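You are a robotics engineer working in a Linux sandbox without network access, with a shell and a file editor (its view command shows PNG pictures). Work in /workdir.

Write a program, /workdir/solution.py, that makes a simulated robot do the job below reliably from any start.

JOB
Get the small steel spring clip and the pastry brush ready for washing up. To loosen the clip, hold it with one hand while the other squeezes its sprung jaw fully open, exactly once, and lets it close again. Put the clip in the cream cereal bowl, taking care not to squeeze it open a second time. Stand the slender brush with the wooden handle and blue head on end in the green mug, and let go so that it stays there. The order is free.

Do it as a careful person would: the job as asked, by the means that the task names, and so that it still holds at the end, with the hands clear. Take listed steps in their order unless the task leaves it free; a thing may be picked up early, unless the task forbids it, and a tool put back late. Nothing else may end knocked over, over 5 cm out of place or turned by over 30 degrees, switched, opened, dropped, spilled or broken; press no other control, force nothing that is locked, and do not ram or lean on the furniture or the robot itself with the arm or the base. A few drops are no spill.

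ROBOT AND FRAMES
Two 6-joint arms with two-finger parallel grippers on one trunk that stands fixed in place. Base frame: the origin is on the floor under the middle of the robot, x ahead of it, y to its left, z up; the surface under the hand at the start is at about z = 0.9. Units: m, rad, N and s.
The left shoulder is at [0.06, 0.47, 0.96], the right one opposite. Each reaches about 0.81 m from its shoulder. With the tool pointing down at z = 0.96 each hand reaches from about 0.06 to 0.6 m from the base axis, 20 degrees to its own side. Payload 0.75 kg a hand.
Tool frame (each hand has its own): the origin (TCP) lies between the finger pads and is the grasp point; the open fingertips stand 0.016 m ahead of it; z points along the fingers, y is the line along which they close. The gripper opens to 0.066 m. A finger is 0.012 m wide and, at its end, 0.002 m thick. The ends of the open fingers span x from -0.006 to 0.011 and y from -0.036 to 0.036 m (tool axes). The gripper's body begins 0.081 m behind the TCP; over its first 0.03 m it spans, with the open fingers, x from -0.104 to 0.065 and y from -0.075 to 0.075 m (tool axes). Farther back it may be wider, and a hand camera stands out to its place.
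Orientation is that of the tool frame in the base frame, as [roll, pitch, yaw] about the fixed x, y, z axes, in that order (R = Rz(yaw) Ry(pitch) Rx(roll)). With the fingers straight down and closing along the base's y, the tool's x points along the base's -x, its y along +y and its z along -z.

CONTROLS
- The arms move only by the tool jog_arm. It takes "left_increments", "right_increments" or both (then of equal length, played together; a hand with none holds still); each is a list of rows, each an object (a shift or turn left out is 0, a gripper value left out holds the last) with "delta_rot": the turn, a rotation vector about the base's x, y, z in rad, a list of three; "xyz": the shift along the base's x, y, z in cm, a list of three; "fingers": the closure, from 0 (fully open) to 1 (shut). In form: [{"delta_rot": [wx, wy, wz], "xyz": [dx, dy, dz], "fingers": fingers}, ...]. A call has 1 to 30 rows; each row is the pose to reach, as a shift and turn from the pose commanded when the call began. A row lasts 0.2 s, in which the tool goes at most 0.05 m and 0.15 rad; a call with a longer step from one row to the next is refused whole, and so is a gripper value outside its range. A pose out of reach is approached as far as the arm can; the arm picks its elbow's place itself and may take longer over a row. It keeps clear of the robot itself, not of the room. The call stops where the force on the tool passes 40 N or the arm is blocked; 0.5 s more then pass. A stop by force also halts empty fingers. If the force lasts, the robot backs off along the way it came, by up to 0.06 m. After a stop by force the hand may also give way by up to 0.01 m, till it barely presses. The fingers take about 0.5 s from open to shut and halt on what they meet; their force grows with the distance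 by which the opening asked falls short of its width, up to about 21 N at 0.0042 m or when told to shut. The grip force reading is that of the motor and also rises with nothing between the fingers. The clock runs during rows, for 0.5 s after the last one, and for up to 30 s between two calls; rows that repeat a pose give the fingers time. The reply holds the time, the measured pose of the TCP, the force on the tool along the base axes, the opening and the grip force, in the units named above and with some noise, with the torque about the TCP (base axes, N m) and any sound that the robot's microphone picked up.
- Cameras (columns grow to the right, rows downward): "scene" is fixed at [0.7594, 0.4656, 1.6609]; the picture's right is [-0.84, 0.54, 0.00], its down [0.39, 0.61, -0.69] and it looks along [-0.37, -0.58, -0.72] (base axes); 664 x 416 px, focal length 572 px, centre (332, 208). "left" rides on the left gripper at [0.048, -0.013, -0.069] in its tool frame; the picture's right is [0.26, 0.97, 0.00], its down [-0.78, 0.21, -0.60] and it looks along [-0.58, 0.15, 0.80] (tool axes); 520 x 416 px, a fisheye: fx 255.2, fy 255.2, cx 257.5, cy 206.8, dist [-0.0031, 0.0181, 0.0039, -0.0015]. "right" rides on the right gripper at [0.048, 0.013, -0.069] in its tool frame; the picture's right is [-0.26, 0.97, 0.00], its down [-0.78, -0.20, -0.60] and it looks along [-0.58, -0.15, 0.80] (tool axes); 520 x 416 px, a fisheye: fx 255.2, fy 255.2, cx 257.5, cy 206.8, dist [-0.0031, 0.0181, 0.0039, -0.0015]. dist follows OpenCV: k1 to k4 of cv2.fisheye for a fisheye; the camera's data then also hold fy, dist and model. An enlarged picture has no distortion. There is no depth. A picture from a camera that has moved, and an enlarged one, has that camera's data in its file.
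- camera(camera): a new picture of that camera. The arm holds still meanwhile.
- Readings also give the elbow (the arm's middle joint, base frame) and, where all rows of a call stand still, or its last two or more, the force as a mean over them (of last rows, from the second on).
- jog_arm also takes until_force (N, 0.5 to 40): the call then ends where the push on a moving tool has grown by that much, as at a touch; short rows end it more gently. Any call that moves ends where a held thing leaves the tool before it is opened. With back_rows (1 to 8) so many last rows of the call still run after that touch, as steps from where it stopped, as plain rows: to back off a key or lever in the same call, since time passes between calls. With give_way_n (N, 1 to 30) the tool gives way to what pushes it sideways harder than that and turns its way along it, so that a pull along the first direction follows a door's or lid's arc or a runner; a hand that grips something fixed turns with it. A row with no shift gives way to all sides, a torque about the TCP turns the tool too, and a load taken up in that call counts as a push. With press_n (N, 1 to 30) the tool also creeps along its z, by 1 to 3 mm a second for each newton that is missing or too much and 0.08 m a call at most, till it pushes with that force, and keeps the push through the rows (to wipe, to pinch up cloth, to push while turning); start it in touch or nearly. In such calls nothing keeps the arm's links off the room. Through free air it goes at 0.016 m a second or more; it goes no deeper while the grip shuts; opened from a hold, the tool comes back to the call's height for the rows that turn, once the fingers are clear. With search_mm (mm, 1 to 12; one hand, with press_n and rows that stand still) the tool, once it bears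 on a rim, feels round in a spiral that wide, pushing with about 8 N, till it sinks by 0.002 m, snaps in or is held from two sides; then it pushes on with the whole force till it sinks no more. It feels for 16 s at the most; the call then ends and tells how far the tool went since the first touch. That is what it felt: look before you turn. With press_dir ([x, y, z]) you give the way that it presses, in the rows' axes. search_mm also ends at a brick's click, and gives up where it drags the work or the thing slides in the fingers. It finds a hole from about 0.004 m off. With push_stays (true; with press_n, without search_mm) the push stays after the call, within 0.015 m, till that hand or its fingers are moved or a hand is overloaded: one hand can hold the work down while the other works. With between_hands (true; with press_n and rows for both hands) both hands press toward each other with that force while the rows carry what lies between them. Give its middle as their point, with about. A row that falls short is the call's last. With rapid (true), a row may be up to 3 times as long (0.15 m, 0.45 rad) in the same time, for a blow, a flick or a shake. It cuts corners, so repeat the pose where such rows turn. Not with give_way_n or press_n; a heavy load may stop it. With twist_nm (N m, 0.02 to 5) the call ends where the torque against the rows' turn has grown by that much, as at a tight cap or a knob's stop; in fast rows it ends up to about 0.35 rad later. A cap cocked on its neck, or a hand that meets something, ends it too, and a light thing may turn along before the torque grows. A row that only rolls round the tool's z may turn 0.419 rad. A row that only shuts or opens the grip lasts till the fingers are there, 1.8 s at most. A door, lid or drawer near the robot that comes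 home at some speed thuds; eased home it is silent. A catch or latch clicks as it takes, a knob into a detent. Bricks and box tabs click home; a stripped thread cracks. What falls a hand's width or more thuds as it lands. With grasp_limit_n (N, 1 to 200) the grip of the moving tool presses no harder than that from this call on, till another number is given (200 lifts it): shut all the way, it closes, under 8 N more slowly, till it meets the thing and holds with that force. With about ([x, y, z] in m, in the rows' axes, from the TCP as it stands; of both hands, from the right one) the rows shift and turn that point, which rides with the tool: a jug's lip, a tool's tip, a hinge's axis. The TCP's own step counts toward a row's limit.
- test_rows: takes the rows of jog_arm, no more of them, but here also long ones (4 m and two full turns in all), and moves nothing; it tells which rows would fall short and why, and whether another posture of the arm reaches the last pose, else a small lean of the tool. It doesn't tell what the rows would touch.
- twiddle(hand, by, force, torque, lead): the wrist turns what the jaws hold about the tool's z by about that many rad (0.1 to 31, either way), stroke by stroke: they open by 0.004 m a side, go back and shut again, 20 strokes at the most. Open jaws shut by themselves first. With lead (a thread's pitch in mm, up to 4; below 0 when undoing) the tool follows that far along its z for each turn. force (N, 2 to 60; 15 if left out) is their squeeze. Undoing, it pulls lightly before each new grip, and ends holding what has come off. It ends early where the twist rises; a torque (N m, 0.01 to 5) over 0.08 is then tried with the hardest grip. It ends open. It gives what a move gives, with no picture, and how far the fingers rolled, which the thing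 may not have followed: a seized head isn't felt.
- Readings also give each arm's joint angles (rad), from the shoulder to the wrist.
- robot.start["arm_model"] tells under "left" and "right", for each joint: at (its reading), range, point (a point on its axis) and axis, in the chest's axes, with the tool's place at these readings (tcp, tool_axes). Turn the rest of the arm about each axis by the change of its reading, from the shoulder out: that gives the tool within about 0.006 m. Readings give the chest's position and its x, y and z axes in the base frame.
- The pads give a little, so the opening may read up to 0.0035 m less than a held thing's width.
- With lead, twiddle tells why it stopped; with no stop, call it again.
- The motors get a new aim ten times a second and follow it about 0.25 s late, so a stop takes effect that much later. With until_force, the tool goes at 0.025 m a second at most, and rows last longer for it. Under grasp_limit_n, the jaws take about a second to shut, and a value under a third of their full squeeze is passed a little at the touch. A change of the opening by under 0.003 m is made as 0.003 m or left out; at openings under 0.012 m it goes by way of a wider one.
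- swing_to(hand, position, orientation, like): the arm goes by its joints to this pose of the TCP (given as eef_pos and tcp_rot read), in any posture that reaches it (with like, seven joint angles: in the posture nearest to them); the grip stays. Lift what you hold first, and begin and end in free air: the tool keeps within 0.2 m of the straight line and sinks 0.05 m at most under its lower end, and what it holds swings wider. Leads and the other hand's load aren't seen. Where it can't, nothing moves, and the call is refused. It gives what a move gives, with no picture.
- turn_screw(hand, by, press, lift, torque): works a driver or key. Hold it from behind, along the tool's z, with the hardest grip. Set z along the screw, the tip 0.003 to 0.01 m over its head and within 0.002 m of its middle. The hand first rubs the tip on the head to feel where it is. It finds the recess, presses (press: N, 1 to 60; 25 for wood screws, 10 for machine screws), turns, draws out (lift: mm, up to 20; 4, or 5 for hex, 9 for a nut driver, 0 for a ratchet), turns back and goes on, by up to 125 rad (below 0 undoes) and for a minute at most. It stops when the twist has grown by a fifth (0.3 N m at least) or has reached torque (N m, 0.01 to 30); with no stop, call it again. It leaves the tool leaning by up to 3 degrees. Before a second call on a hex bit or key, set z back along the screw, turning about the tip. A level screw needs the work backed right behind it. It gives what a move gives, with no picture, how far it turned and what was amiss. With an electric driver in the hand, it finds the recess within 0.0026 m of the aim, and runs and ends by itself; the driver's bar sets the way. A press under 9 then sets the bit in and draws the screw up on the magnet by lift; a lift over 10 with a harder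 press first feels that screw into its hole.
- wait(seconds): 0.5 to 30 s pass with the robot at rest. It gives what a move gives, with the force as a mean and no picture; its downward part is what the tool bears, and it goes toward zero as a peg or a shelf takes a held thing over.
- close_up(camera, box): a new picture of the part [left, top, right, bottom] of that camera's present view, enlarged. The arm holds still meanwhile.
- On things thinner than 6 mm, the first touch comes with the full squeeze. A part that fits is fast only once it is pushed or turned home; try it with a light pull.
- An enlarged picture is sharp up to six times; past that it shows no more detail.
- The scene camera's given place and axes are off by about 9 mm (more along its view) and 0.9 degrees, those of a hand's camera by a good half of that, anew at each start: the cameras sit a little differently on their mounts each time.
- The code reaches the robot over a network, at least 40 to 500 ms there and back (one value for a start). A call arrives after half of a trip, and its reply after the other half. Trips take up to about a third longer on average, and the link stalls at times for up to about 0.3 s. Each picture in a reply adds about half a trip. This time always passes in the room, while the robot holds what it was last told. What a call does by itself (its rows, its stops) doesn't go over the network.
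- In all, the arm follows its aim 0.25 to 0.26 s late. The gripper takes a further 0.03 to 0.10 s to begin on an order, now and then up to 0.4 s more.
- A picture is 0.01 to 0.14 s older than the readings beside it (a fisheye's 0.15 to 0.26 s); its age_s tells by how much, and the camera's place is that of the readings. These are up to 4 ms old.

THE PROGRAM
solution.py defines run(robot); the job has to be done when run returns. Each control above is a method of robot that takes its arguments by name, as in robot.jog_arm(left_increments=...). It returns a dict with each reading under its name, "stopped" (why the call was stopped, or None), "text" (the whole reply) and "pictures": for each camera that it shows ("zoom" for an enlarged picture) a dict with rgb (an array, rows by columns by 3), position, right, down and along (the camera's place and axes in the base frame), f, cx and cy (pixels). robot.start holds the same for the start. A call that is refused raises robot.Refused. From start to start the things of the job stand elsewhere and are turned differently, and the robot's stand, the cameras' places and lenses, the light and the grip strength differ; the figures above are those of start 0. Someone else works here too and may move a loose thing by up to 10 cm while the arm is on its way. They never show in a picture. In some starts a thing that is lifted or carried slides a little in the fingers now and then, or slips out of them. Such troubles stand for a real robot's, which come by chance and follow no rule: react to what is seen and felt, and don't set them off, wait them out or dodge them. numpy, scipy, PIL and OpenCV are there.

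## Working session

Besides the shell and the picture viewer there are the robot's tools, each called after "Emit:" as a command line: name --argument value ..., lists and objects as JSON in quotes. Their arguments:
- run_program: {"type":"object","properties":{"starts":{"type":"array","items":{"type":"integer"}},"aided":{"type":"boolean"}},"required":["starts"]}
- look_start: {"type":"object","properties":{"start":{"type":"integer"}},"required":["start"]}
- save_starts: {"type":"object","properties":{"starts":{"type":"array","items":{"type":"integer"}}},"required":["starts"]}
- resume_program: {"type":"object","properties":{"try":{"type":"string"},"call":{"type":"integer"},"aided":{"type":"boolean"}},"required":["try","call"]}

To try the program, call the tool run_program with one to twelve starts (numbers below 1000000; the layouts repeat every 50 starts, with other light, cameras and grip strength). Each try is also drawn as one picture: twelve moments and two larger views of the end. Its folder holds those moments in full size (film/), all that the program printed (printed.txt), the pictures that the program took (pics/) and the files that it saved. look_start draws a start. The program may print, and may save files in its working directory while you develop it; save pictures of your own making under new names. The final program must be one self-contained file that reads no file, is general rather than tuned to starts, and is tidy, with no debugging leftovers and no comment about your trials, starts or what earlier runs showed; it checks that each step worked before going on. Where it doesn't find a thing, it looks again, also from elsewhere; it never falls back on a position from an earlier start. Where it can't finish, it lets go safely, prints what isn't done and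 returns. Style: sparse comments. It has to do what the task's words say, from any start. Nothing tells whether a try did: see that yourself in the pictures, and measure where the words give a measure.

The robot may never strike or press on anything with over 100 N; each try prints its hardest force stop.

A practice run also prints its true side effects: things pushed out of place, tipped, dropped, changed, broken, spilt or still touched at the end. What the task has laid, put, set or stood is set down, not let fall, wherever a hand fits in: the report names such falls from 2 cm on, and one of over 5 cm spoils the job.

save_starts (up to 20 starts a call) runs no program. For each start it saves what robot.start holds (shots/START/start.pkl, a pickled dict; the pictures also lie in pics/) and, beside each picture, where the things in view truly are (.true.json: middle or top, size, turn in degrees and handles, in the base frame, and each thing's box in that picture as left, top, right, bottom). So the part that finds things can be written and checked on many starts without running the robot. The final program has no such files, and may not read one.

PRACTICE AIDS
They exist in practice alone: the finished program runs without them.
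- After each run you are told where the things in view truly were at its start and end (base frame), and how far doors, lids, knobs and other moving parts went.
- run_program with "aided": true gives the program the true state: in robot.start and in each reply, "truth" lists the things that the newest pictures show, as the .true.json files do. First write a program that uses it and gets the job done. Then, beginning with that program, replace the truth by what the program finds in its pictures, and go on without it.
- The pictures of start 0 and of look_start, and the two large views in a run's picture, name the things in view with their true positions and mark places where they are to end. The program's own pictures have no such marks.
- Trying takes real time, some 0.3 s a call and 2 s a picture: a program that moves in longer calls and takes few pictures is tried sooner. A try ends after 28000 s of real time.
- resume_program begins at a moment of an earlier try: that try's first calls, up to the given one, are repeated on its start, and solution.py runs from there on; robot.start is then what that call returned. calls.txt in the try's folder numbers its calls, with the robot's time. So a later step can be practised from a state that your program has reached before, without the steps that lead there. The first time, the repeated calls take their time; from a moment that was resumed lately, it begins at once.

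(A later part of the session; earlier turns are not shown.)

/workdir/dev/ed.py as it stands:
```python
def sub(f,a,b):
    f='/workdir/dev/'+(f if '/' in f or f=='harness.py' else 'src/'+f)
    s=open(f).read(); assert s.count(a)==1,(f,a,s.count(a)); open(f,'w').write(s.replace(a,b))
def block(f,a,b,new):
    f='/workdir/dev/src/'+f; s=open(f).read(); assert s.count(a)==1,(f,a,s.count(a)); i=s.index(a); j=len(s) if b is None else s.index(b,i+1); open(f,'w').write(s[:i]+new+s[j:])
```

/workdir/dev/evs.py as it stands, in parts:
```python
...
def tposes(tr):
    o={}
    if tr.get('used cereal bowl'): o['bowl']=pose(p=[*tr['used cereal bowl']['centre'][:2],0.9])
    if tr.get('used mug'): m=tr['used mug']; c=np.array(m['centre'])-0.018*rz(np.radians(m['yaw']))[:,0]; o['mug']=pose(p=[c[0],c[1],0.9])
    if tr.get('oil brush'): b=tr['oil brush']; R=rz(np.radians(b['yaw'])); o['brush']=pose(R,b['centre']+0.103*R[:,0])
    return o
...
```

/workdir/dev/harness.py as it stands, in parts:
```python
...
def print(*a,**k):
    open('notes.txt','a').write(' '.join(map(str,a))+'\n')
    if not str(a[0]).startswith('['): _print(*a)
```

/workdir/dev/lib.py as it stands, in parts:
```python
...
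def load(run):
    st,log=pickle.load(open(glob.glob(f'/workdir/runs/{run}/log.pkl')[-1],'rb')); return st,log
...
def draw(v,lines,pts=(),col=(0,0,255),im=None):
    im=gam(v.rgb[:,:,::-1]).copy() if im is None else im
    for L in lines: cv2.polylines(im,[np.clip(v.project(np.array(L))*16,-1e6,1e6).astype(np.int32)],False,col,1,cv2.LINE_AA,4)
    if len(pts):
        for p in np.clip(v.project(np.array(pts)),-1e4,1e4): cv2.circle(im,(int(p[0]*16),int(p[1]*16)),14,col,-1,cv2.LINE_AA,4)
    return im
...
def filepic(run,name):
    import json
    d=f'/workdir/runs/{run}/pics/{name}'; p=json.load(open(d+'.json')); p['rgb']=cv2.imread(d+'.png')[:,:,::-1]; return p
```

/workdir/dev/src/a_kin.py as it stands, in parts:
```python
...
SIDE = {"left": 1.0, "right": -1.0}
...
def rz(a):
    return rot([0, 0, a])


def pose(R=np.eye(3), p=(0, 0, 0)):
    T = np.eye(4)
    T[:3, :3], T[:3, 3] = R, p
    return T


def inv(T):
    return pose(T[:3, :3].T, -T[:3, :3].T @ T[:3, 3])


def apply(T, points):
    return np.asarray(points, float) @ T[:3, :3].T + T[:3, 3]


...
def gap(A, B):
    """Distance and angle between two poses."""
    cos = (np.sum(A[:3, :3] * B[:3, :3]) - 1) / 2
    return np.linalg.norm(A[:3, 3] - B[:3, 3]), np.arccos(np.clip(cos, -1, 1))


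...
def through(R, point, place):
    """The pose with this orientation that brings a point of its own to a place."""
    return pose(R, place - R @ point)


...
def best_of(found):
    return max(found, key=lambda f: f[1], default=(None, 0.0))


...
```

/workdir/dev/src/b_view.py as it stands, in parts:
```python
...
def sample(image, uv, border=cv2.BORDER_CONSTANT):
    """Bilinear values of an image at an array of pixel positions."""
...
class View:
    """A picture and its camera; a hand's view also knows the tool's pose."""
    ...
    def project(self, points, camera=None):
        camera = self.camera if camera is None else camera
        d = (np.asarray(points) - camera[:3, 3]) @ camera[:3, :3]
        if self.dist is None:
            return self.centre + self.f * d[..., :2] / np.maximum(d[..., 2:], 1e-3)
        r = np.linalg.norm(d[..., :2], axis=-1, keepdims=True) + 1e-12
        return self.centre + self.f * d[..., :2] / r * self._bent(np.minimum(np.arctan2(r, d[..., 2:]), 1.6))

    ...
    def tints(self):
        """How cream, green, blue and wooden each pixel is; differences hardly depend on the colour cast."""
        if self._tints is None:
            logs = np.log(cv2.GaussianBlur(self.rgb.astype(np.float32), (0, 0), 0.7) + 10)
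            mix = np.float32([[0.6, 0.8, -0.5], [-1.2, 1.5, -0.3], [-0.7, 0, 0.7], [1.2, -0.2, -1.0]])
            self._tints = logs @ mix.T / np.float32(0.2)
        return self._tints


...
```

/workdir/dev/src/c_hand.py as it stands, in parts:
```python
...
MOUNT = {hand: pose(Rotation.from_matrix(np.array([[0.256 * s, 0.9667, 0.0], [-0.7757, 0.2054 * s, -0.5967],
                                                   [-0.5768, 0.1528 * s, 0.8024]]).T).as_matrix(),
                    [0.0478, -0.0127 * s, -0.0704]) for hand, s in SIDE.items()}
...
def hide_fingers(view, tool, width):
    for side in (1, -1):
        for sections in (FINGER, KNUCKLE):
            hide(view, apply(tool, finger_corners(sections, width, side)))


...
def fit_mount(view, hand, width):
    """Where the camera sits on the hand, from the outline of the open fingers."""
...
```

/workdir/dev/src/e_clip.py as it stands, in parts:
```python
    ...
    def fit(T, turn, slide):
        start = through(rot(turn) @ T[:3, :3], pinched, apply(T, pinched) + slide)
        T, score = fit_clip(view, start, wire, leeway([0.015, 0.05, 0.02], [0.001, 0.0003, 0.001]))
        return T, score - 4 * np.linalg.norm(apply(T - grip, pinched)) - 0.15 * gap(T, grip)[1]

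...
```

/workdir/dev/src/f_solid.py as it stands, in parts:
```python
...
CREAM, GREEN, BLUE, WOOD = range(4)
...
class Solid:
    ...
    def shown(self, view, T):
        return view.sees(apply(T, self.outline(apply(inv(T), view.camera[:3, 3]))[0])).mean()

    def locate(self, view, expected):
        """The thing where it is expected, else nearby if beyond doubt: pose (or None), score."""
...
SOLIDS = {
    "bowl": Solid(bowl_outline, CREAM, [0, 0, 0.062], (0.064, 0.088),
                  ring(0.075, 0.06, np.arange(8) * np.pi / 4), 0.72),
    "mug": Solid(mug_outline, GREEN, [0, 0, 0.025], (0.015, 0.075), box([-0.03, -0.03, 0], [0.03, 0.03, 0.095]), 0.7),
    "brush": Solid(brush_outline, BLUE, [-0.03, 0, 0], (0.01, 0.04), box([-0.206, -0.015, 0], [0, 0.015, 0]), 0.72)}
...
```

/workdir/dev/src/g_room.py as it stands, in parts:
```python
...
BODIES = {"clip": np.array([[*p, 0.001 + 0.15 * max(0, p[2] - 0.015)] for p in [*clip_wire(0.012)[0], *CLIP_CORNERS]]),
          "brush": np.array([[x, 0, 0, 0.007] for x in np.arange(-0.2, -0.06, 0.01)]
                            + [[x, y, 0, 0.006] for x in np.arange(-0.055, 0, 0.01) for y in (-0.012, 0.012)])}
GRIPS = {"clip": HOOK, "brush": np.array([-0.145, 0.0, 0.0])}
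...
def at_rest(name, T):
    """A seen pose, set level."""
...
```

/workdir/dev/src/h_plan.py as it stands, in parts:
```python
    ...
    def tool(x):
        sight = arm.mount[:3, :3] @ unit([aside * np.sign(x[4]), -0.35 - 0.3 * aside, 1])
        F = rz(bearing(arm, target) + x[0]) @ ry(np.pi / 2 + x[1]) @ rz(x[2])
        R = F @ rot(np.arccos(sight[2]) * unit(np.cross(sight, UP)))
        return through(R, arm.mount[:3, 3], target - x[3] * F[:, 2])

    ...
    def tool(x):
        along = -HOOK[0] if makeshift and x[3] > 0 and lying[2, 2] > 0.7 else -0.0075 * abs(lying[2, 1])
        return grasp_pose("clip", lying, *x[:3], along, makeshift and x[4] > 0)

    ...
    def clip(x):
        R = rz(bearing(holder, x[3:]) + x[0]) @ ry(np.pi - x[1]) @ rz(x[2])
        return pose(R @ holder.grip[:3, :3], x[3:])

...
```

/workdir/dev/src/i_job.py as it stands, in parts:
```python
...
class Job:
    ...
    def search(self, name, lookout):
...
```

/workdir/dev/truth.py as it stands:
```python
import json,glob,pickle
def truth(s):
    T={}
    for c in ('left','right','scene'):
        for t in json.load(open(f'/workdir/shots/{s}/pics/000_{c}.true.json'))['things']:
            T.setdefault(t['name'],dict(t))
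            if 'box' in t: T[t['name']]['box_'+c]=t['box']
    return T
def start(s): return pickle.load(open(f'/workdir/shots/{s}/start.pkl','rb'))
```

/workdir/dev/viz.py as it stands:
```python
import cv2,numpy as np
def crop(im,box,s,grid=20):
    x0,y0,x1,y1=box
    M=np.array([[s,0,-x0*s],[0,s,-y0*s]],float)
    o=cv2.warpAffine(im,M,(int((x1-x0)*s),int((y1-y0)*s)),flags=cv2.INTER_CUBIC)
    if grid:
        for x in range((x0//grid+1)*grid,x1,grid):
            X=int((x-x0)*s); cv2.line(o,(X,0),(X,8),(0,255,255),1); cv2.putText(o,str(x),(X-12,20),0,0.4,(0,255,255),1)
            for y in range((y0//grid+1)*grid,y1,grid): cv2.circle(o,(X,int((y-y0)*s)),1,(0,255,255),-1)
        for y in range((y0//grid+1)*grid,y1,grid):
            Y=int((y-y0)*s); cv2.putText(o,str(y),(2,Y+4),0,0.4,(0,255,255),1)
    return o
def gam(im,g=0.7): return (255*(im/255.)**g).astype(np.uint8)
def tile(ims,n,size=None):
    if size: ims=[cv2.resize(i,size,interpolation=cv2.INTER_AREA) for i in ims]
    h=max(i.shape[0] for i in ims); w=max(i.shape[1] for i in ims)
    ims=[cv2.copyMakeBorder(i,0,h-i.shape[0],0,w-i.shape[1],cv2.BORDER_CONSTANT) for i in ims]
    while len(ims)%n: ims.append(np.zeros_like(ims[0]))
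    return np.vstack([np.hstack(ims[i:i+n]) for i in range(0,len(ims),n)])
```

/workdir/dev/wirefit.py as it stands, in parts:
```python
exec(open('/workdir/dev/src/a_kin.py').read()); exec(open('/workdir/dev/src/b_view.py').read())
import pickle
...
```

View /workdir/dev/v.png

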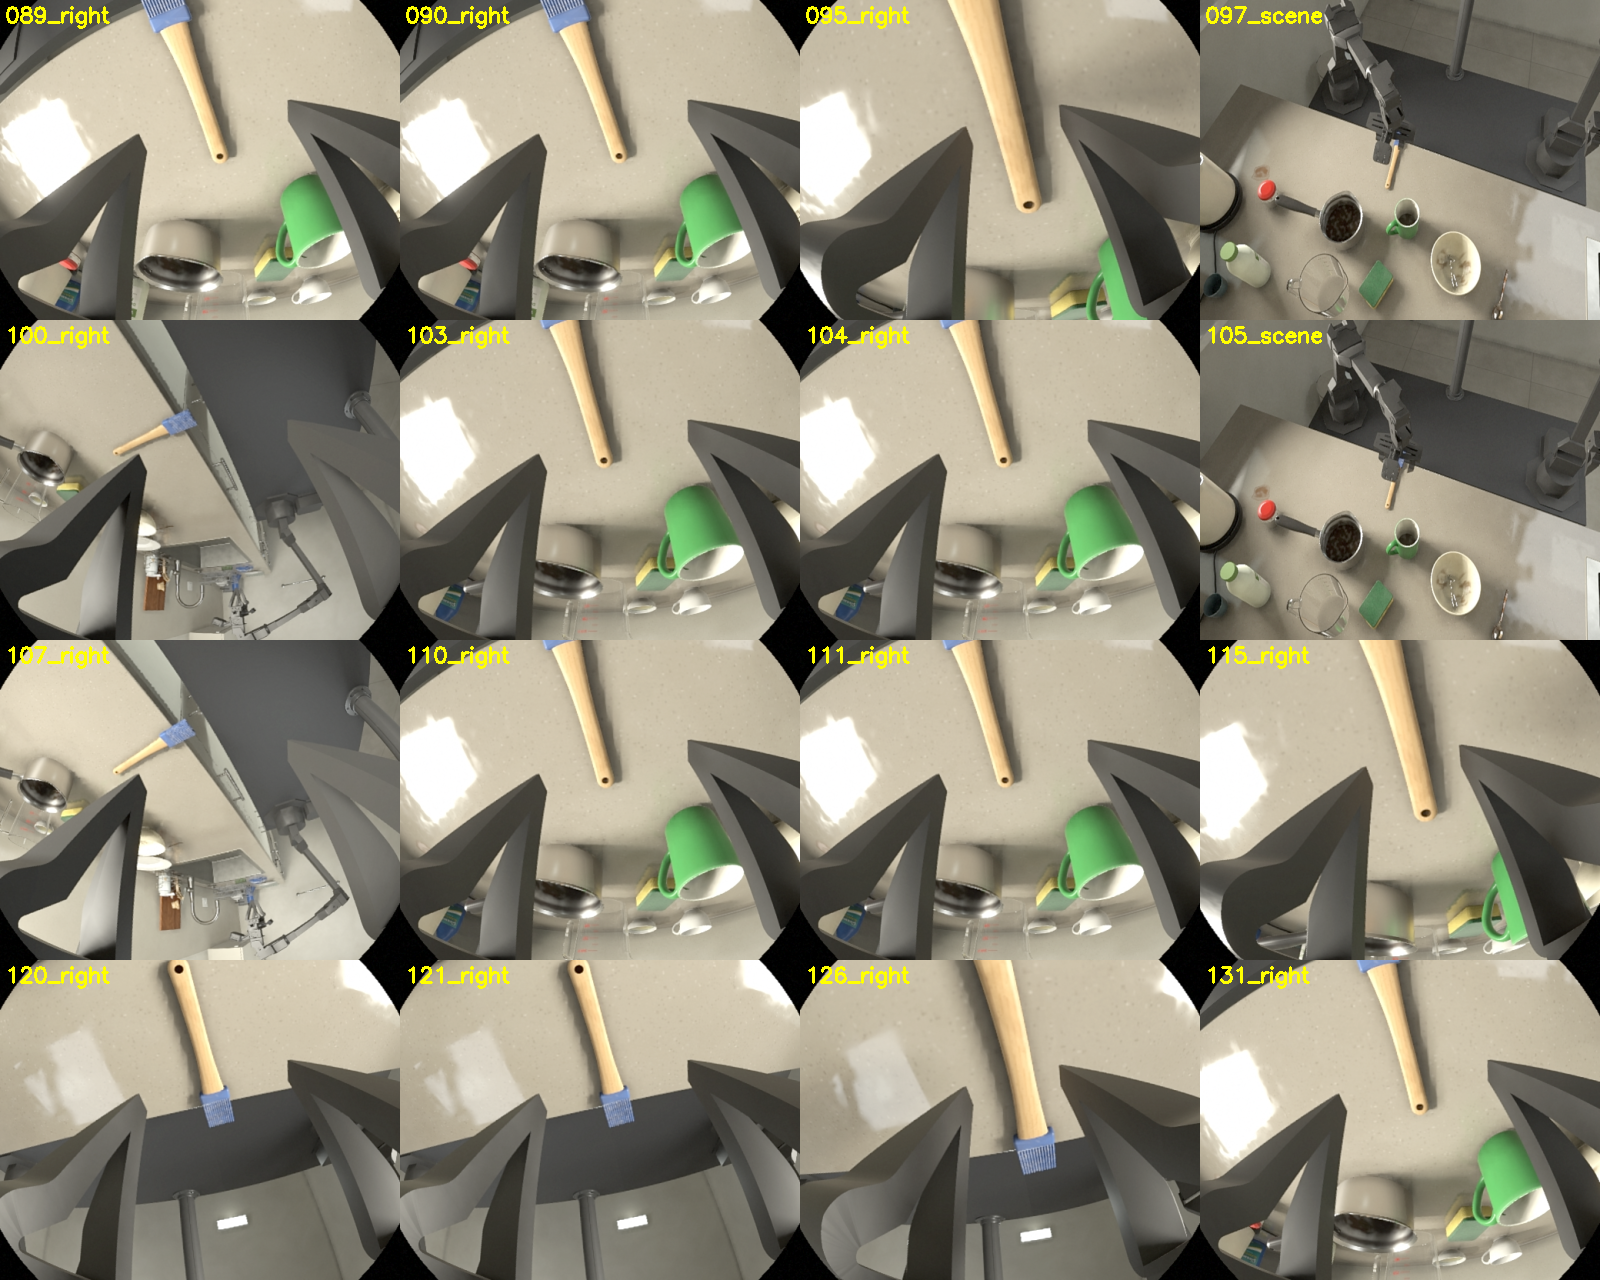

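```bash
cd /workdir/dev; cat > b61.py <<'E'
from lib import *
run='027_start7361'
M={h:fit_mount(View(filepic(run,'000_'+h)),h,0.0659) for h in SIDE}; print({h:m[1] for h,m in M.items()})
B=through(rz(np.radians(-176)),np.array([-0.103,0,0]),np.array([0.298,-0.134,0.906])); S=SOLIDS['brush']
ims=[]; T=B
for n,w in (('090_right',0.066),('095_right',0.04),('104_right',0.066),('111_right',0.066),('115_right',0.04),('121_right',0.066),('126_right',0.04),('132_right',0.066),('136_right',0.04)):
    v=View(filepic(run,n)); v.tool=v.camera@inv(MOUNT['right']); v.camera=v.tool@M['right'][0]; hide_fingers(v,v.tool,w)
    E=B if w>0.05 else at_rest('brush',T)
    turns=[rz(a)@E[:3,:3] for a in (-0.1,-0.05,0,0.05,0.1)]
    f=[S.fit(v,E),S.search(v,turns,apply(E,S.anchor),0.025,0.015)]
    print(n,[('%.2f need %.2f'%(s,0.28+0.27*S.shown(v,T)),1000*apply(T-E,GRIPS['brush'])) for T,s in f]); T=best_of(f)[0]
    t=v.tints()[...,WOOD]; t=cv2.applyColorMap(np.clip(t*50,0,255).astype(np.uint8),cv2.COLORMAP_VIRIDIS)
    pts=apply(T,S.outline(apply(inv(T),v.camera[:3,3]))[0])
    if n[:3] in('090','095','115','126'): ims.append(np.vstack([cv2.resize(x[:300,170:370],None,fx=2,fy=2) for x in (draw(v,[],pts,im=v.rgb[:,:,::-1].copy()),t)]))
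    if n=='095_right': print(v.rgb[130,205:310:4].T); print(v.tints()[130,205:310:4,WOOD])
cv2.imwrite('v.png',np.hstack(ims))
E
export OMP_NUM_THREADS=1; python b61.py
```

```text
{'left': np.float64(0.8947368421052632), 'right': np.float64(0.8157894736842105)}
090_right [('0.61 need 0.49', array([ 2.01, -1.53,  5.66])), ('0.61 need 0.49', array([ 2.07, -1.49,  5.8 ]))]
095_right [('0.26 need 0.47', array([ 18.73,   1.36, -22.62])), ('0.26 need 0.47', array([ 19.27,   1.43, -23.06]))]
[[176 174 174 172 171 170 165 158 154 195 255 253 255 251 240 237 213 199 164 105  67  41  46  55  60  63  70]
 [162 161 161 158 157 156 152 145 140 172 244 216 209 200 188 185 164 156 126  79  56  38  43  50  55  58  63]
 [135 134 134 131 130 129 125 118 115 127 181 147 138 130 120 118 100  96  80  47  39  32  34  40  45  47  52]]
[1.32 1.31 1.32 1.34 1.36 1.37 1.38 1.42 1.43 2.06 1.72 2.71 3.09 3.34 3.5  3.53 3.76 3.62 3.55 3.69 2.44 1.09 1.24 1.33 1.3  1.29 1.34]
104_right [('0.29 need 0.50', array([ 24.92,  -5.32, -28.85])), ('0.61 need 0.46', array([ 2.86, -3.05,  6.38]))]
111_right [('0.30 need 0.50', array([ 25.34,  -5.41, -29.79])), ('0.61 need 0.46', array([ 2.66, -3.1 ,  6.43]))]
115_right [('0.86 need 0.47', array([ 18.42,   2.46, -26.02])), ('0.86 need 0.47', array([ 19.15,   2.5 , -26.7 ]))]
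121_right [('0.73 need 0.55', array([-10.  ,  -3.81, -17.99])), ('0.72 need 0.55', array([ -9.59,  -3.75, -17.71]))]
126_right [('0.74 need 0.51', array([1.34, 0.91, 4.82])), ('0.74 need 0.51', array([1.3, 0.9, 4.6]))]
132_right [('0.61 need 0.47', array([ 1.58, -3.45,  5.87])), ('0.61 need 0.47', array([ 1.66, -3.48,  5.73]))]
136_right [('0.26 need 0.48', array([ 18.69,   3.21, -25.46])), ('0.25 need 0.48', array([ 19.33,   3.29, -26.04]))]
```

View /workdir/dev/v.png

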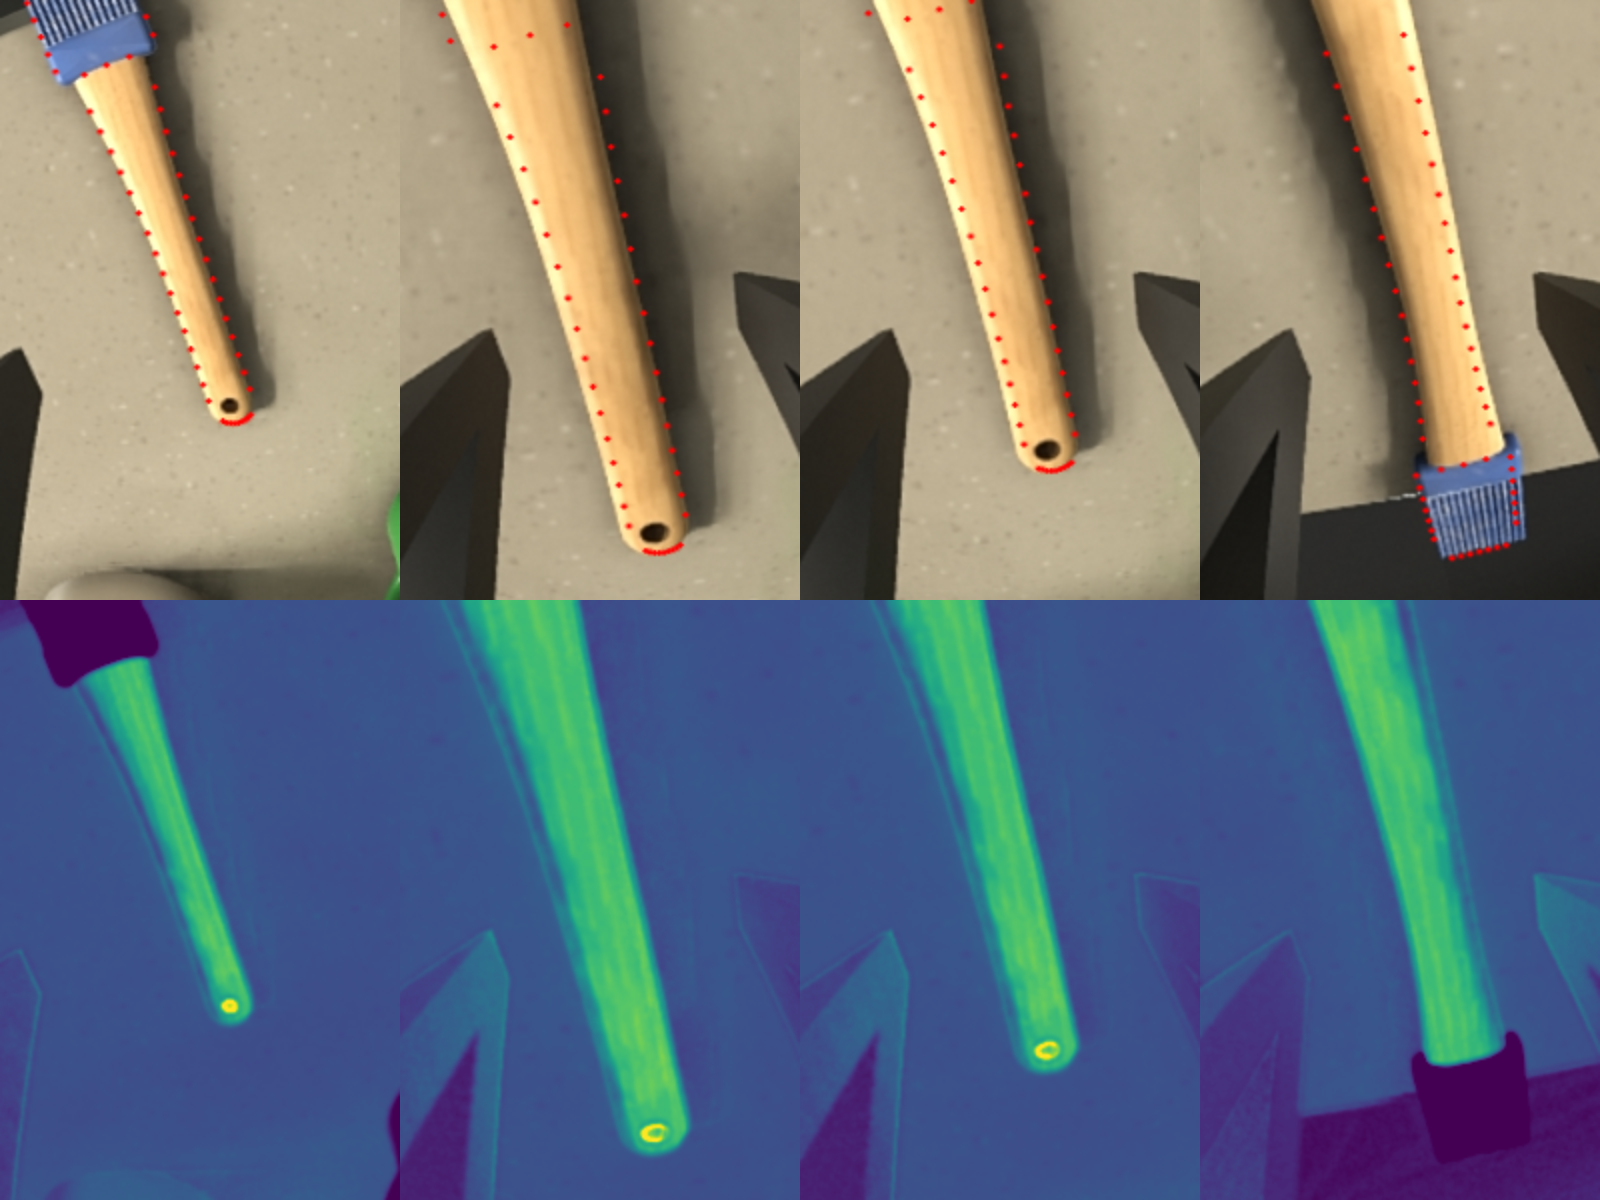

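```bash
cd /workdir/dev; cat > bset.py <<'E'
from lib import *
import os,json
from evall import tposes
out=[]
for d in sorted(glob.glob('/workdir/runs/02[0-7]_*')):
    run=os.path.basename(d); s=int(run.split('start')[1]); tp=tposes(truth(s%50))
    if 'brush' not in tp: continue
    names=[os.path.basename(f)[:-5] for f in sorted(glob.glob(d+'/pics/*.json')) if ('left' in f or 'right' in f) and 'true' not in f]
    def tool(n):
        p=json.load(open(f'{d}/pics/{n}.json')); return pose(np.c_[p['right'],p['down'],p['along']],p['position'])@inv(MOUNT[n[4:]])
    T=[tool(n) for n in names]; M={}; k=0
    for i in range(len(names)-2):
        a,b=names[i:i+2]; h=a[4:]
        if b[4:]==h and int(b[:3])==int(a[:3])+1 and gap(T[i],T[i+1])[0]<0.002:
            seq=[b]
            for j in (i+2,i+3):
                if j<len(names) and names[j][4:]==h and T[j][2,3]<0.99: seq.append(names[j])
                else: break
            if len(seq)>1 and np.linalg.norm((T[i+2][:3,3]-apply(tp['brush'],GRIPS['brush']))[:2])<0.05 and (k==0 or s==7361):
                if h not in M: M[h]=fit_mount(View(filepic(run,'000_'+h)),h,0.0659)[0]
                out.append((run,h,M[h],at_rest('brush',tp['brush']),seq))
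            k+=1
pickle.dump(out,open('bset.pkl','wb')); print(len(out))
v=View(filepic('027_start7361','095_right'))
for r,c in ((30,195),(130,236),(230,268)): print(v.rgb[r,c:c+28].T)
E
export OMP_NUM_THREADS=1; time python bset.py
```

```text
102
[[163 161 159 158 155 152 151 149 146 172 253 255 255 255 255 255 255 255 253 254 255 254 255 255 255 255 254 253]
 [149 146 144 143 140 137 136 133 128 154 238 254 254 253 249 245 242 236 230 226 223 218 217 217 215 211 206 205]
 [122 120 119 118 115 113 111 107  97 112 182 190 187 188 185 181 175 168 160 155 152 147 145 144 142 138 135 132]]
[[154 154 151 149 150 195 240 255 255 255 255 255 254 253 253 254 255 255 255 255 254 251 249 245 241 240 238 237]
 [141 140 138 134 131 172 217 239 243 244 240 232 223 216 211 210 209 209 210 206 204 200 196 192 189 188 187 186]
 [116 115 113 107  98 127 161 177 179 181 176 166 155 147 141 140 139 138 138 135 133 130 127 123 121 120 119 118]]
[[164 160 166 222 255 255 255 254 255 255 253 253 255 255 254 251 249 244 238 235 233 231 231 229 222 213 208 206]
 [151 145 145 195 226 225 221 217 212 208 202 201 203 204 202 199 195 190 185 182 180 179 180 178 173 165 161 159]
 [126 116 107 144 164 158 153 147 141 135 129 127 130 131 129 127 123 118 114 113 112 110 112 111 107 100  97  97]]
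real	1m56.618s
user	0m47.596s
sys	1m9.286s
```

```bash
cd /workdir/dev; cat > bev.py <<'E'
from lib import *
S=SOLIDS['brush']; res=[]
for run,h,M,B,seq in pickle.load(open('bset.pkl','rb')):
    E=B; row=[]
    for k,n in enumerate(seq):
        v=View(filepic(run,n)); v.tool=v.camera@inv(MOUNT[h]); v.camera=v.tool@M; hide_fingers(v,v.tool,0.04 if k else 0.066)
        T,s=S.locate(v,E)
        if T is None: row.append(None); break
        T=at_rest('brush',T); burnt=np.mean(sample(v.rgb,v.project(apply(T,np.mgrid[-0.2:-0.12:0.004,-0.008:0.0081:0.001,0:1].reshape(3,-1).T)))[:,0]>248)
        row.append((s,np.linalg.norm(apply(T-E,BODIES['brush'][:,:3]),axis=1).max()*1e3,apply(T,GRIPS['brush'])[2]*1e3-905,burnt)); E=T
    res.append((run,seq[0],row))
pickle.dump(res,open('bev_%s.pkl'%sys.argv[1],'wb'))
E
cat > bcmp.py <<'E'
import pickle,sys,numpy as np
R=[pickle.load(open('bev_%s.pkl'%t,'rb')) for t in sys.argv[1:]]
f=lambda row:' '.join('     None       ' if r is None else '%.2f m%2.0f z%+3.0f b%1.0f'%(r[0],r[1],r[2],r[3]*9)+';' for r in row).ljust(56)
for rs in zip(*R):
    odd=any(r is None or r[0]<0.62 or (k and r[1]>9) or abs(r[2])>12 or r[3]>0.1 for x in rs for k,r in enumerate(x[2]))
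    if odd: print(rs[0][0].ljust(14),rs[0][1][:3],' | '.join(f(x[2]) for x in rs))
for x in R:
    print([ (np.round(np.mean([r[2][k][:3] for r in x if len(r[2])>k and r[2][k]],0),2).tolist(), round(float(np.std([r[2][k][2] for r in x if len(r[2])>k and r[2][k]])),1)) for k in range(3)])
E
export OMP_NUM_THREADS=1 OPENBLAS_NUM_THREADS=1; time python bev.py old
cat > e1.py <<'E'
from ed import *
sub('b_view.py','''            logs = np.log(cv2.GaussianBlur(self.rgb.astype(np.float32), (0, 0), 0.7) + 10)
''','''            red, green, blue = cv2.split(self.rgb.astype(np.float32))
            burnt = (1.75 * green - 0.75 * blue - red).clip(0) * ((red - 238) / 12).clip(0, 1)  # red beyond the range
            logs = np.log(cv2.GaussianBlur(np.dstack([red, green - burnt, (blue - burnt).clip(0)]), (0, 0), 0.7) + 10)
''')
E
python e1.py; python bev.py new; python bcmp.py old new
```

```text
020_start1044  099 0.73 m15 z+14 b0; 0.98 m 7 z+14 b0; 0.98 m 3 z+11 b0;    | 0.73 m15 z+14 b0; 0.98 m 7 z+14 b0; 0.98 m 3 z+11 b0;   
020_start1119  116 0.92 m13 z+13 b0; 0.78 m45 z +8 b0;                      | 0.92 m13 z+13 b0; 0.78 m45 z +8 b0;                     
020_start329   098 0.84 m15 z +8 b0; 0.94 m11 z+10 b0; 0.96 m 4 z+10 b0;    | 0.87 m17 z+14 b0; 0.94 m11 z+10 b0; 0.96 m 4 z+10 b0;   
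020_start547   096 0.99 m13 z+11 b0;      None                              | 0.99 m13 z+11 b0;      None                             
020_start826   137 0.80 m20 z+12 b0; 0.51 m 6 z+10 b0; 0.95 m 3 z+12 b0;    | 0.80 m20 z+12 b0; 0.51 m 6 z+10 b0; 0.95 m 4 z+12 b0;   
022_start2103  105 0.95 m 9 z +2 b0; 0.77 m 8 z -1 b0; 0.62 m 3 z -2 b0;    | 0.95 m 9 z +2 b0; 0.77 m 8 z -1 b0; 0.62 m 3 z -2 b0;   
022_start2205  098 0.85 m12 z +9 b0;      None                              | 0.85 m12 z +9 b0;      None                             
022_start2306  140 0.96 m16 z+15 b0; 0.96 m 9 z +6 b0; 0.94 m 3 z +3 b0;    | 0.96 m16 z+15 b0; 0.96 m 9 z +6 b0; 0.94 m 3 z +3 b0;   
022_start2813  099 0.99 m12 z+12 b0; 0.90 m 3 z+10 b0; 0.65 m 2 z +8 b0;    | 0.99 m12 z+12 b0; 0.90 m 3 z+10 b0; 0.65 m 2 z +8 b0;   
022_start2914  101 0.99 m15 z+12 b0; 0.73 m 6 z +8 b0; 0.99 m 3 z +6 b0;    | 0.99 m15 z+12 b0; 0.73 m 6 z +8 b0; 0.99 m 3 z +6 b0;   
022_start3025  098 0.85 m11 z +8 b0;      None                              | 0.85 m11 z +8 b0;      None                             
023_start3418  099 0.78 m24 z+17 b3; 0.92 m92 z+12 b1;                      | 0.83 m24 z+16 b3; 0.92 m92 z+13 b1;                     
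023_start3520  098 0.95 m16 z+14 b0; 0.88 m 5 z+10 b0; 0.70 m 2 z +9 b0;    | 0.95 m16 z+14 b0; 0.88 m 5 z+10 b0; 0.70 m 2 z +9 b0;   
023_start3621  090 0.99 m34 z +7 b0; 0.66 m15 z +5 b0; 0.99 m 5 z +6 b0;    | 0.99 m34 z +7 b0; 0.66 m15 z +5 b0; 0.99 m 5 z +6 b0;   
023_start4027  131 0.91 m23 z+22 b0; 0.96 m 8 z+13 b0; 0.96 m 6 z +8 b0;    | 0.91 m23 z+22 b0; 0.96 m 8 z+13 b0; 0.96 m 6 z +8 b0;   
024_start5000  088 0.90 m18 z+14 b0; 0.62 m 5 z+11 b0; 0.99 m 4 z +7 b0;    | 0.90 m18 z+14 b0; 0.62 m 5 z+11 b0; 0.99 m 4 z +7 b0;   
024_start5326  127 0.98 m22 z+17 b0; 0.78 m 9 z+17 b0; 0.99 m 3 z+16 b0;    | 0.98 m22 z+17 b0; 0.78 m 9 z+17 b0; 0.99 m 3 z+16 b0;   
024_start5379  090 0.92 m20 z+18 b0; 0.70 m10 z+15 b0; 0.99 m 8 z+10 b0;    | 0.92 m20 z+18 b0; 0.70 m10 z+15 b0; 0.99 m 8 z+10 b0;   
024_start5430  105 0.73 m12 z+10 b0; 0.83 m63 z +5 b0;                      | 0.73 m12 z+10 b0; 0.83 m63 z +5 b0;                     
024_start5481  099 0.83 m30 z+22 b1; 0.91 m 7 z+16 b0; 0.93 m 6 z+11 b0;    | 0.89 m27 z+18 b1; 0.95 m 5 z+14 b0; 0.96 m 6 z+10 b0;   
024_start5532  092 0.99 m15 z+15 b0; 0.70 m 7 z+11 b0; 0.99 m 3 z+10 b0;    | 0.99 m15 z+15 b0; 0.70 m 7 z+11 b0; 0.99 m 3 z+10 b0;   
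024_start5585  094 0.91 m16 z +8 b4; 0.87 m 4 z +5 b0; 0.64 m 2 z +3 b0;    | 0.94 m15 z +6 b4; 0.87 m 3 z +5 b0; 0.64 m 2 z +3 b0;   
025_start5687  091 0.73 m11 z +6 b0;      None                              | 0.73 m11 z +6 b0;      None                             
025_start5840  091 0.85 m16 z+14 b0; 0.64 m11 z +5 b3; 0.96 m 2 z +6 b0;    | 0.88 m15 z+13 b0; 0.64 m10 z +5 b3; 0.96 m 2 z +6 b0;   
025_start6044  099 0.99 m13 z+12 b0;      None                              | 0.99 m13 z+12 b0;      None                             
025_start6197  091 0.90 m13 z+12 b0; 0.93 m50 z+16 b0;                      | 0.90 m13 z+12 b0; 0.93 m50 z+16 b0;                     
026_start6286  101 0.99 m18 z+16 b0; 0.98 m 6 z+11 b0; 0.98 m 3 z +8 b0;    | 0.99 m18 z+16 b0; 0.98 m 6 z+11 b0; 0.98 m 3 z +8 b0;   
026_start6426  092 0.87 m22 z+18 b0; 0.70 m 6 z+15 b0; 0.94 m 7 z+10 b0;    | 0.87 m22 z+18 b0; 0.70 m 6 z+15 b0; 0.94 m 7 z+10 b0;   
026_start6494  096 0.70 m14 z+14 b0; 0.94 m 2 z+13 b0; 0.98 m 4 z +9 b0;    | 0.70 m14 z+14 b0; 0.94 m 2 z+13 b0; 0.98 m 4 z +9 b0;   
026_start6543  124 0.67 m19 z+15 b0; 0.93 m 6 z +9 b1; 0.94 m 3 z +7 b1;    | 0.67 m19 z+15 b0; 0.96 m 6 z +9 b1; 0.95 m 3 z +6 b1;   
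026_start6664  096 0.99 m16 z+13 b0; 0.76 m 5 z +9 b0; 0.99 m 4 z +6 b0;    | 0.99 m16 z+13 b0; 0.76 m 5 z +9 b0; 0.99 m 4 z +6 b0;   
026_start6720  095 0.99 m16 z+14 b0; 0.81 m 5 z+10 b0; 0.99 m 2 z +8 b0;    | 0.99 m16 z+14 b0; 0.81 m 5 z+10 b0; 0.99 m 2 z +8 b0;   
027_start7002  096 0.97 m12 z +7 b0; 0.70 m 9 z +4 b0; 0.98 m 3 z +4 b0;    | 0.97 m12 z +7 b0; 0.70 m 9 z +4 b0; 0.98 m 3 z +4 b0;   
027_start7053  092 0.85 m13 z -5 b0; 0.62 m10 z -6 b0; 0.96 m 3 z -6 b0;    | 0.85 m13 z -6 b0; 0.62 m 9 z -6 b0; 0.96 m 3 z -6 b0;   
027_start7156  089 0.70 m15 z+10 b3; 0.90 m 5 z +7 b5; 0.89 m 3 z +5 b5;    | 0.84 m 8 z +3 b4; 0.96 m 2 z +3 b5; 0.94 m 2 z +1 b5;   
027_start7207  093 0.83 m17 z +8 b0; 0.61 m 8 z +3 b2; 0.93 m 3 z +4 b1;    | 0.83 m17 z +8 b0; 0.61 m 8 z +3 b2; 0.93 m 3 z +4 b1;   
027_start7361  090 0.61 m15 z +7 b4;      None                              | 0.63 m15 z +6 b4; 0.97 m 6 z +1 b2;                     
027_start7361  111 0.61 m17 z +7 b3; 0.86 m32 z-19 b2;                      | 0.89 m16 z +7 b3; 0.97 m 7 z +1 b3;                     
027_start7361  121 0.73 m25 z-17 b3; 0.74 m 5 z-12 b3;                      | 0.92 m17 z +6 b4; 0.88 m 3 z +3 b3;                     
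027_start7361  132 0.61 m17 z +7 b3;      None                              | 0.82 m16 z +6 b4; 0.75 m19 z-10 b4;                     
027_start7361  149 0.66 m15 z +8 b3;      None                              | 0.84 m15 z +7 b3; 0.82 m11 z -3 b5;                     
027_start7361  173 0.58 m16 z +8 b5;      None                              | 0.64 m16 z +6 b5; 0.87 m16 z -7 b4;                     
027_start7361  190 0.63 m16 z +7 b4;      None                              | 0.72 m15 z +7 b4; 0.82 m10 z -2 b4;                     
027_start7361  202 0.62 m16 z +7 b4;      None                              | 0.71 m16 z +7 b4; 0.91 m 6 z +1 b4;                     
027_start7361  220 0.61 m15 z +7 b3;      None                              | 0.76 m15 z +7 b3; 0.87 m 6 z +2 b4;                     
027_start7361  242 0.61 m15 z +7 b5;      None                              | 0.65 m15 z +6 b5; 0.95 m 6 z +1 b3;                     
027_start7361  255 0.51 m17 z +7 b3; 0.81 m31 z-18 b4;                      | 0.57 m16 z +7 b3; 0.87 m15 z -6 b4;                     
027_start7361  265 0.71 m22 z-15 b4; 0.74 m 2 z-12 b3; 0.84 m22 z +4 b1;    | 0.79 m14 z -4 b5; 0.80 m 9 z +3 b3; 0.82 m 1 z +3 b1;   
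027_start7361  315 0.62 m15 z +7 b4;      None                              | 0.66 m15 z +7 b4; 0.86 m 6 z +2 b4;                     
027_start7361  332 0.63 m15 z +7 b3;      None                              | 0.72 m15 z +7 b3; 0.91 m 6 z +2 b3;                     
027_start7361  348 0.63 m15 z +7 b4;      None                              | 0.71 m15 z +7 b4; 0.98 m 7 z +1 b3;                     
027_start7361  364 0.62 m15 z +7 b4;      None                              | 0.74 m15 z +7 b4; 0.88 m 4 z +3 b4;                     
027_start7361  390 0.62 m15 z +7 b1;      None                              | 0.76 m15 z +6 b1; 0.83 m 5 z +2 b4;                     
027_start7361  406 0.62 m15 z +8 b4;      None                              | 0.71 m15 z +7 b4;      None                             
027_start7361  418 0.61 m16 z +7 b3; 0.84 m32 z-19 b3;                      | 0.98 m16 z +7 b3; 0.86 m 5 z +3 b4;                     
027_start7361  427 0.71 m17 z +6 b4; 0.71 m26 z-14 b5;                      | 0.97 m17 z +6 b4; 0.82 m 2 z +4 b4;                     
027_start7413  090 0.99 m12 z+12 b0;      None                              | 0.99 m12 z+12 b0;      None                             
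027_start7517  092 0.91 m17 z+16 b0; 0.93 m 7 z +9 b0; 0.92 m 4 z +6 b0;    | 0.91 m17 z+16 b0; 0.93 m 7 z +9 b0; 0.92 m 4 z +6 b0;   
027_start7568  089 0.89 m24 z+16 b0;      None                              | 0.89 m24 z+16 b0;      None                             
[([0.83, 15.19, 8.98], 5.4), ([0.82, 9.65, 5.75], 7.2), ([0.91, 3.77, 5.02], 3.6)]
[([0.86, 14.89, 9.11], 4.3), ([0.84, 8.39, 5.95], 4.9), ([0.91, 3.41, 4.93], 3.6)]
real	0m50.137s
user	0m46.941s
sys	0m2.874s
```

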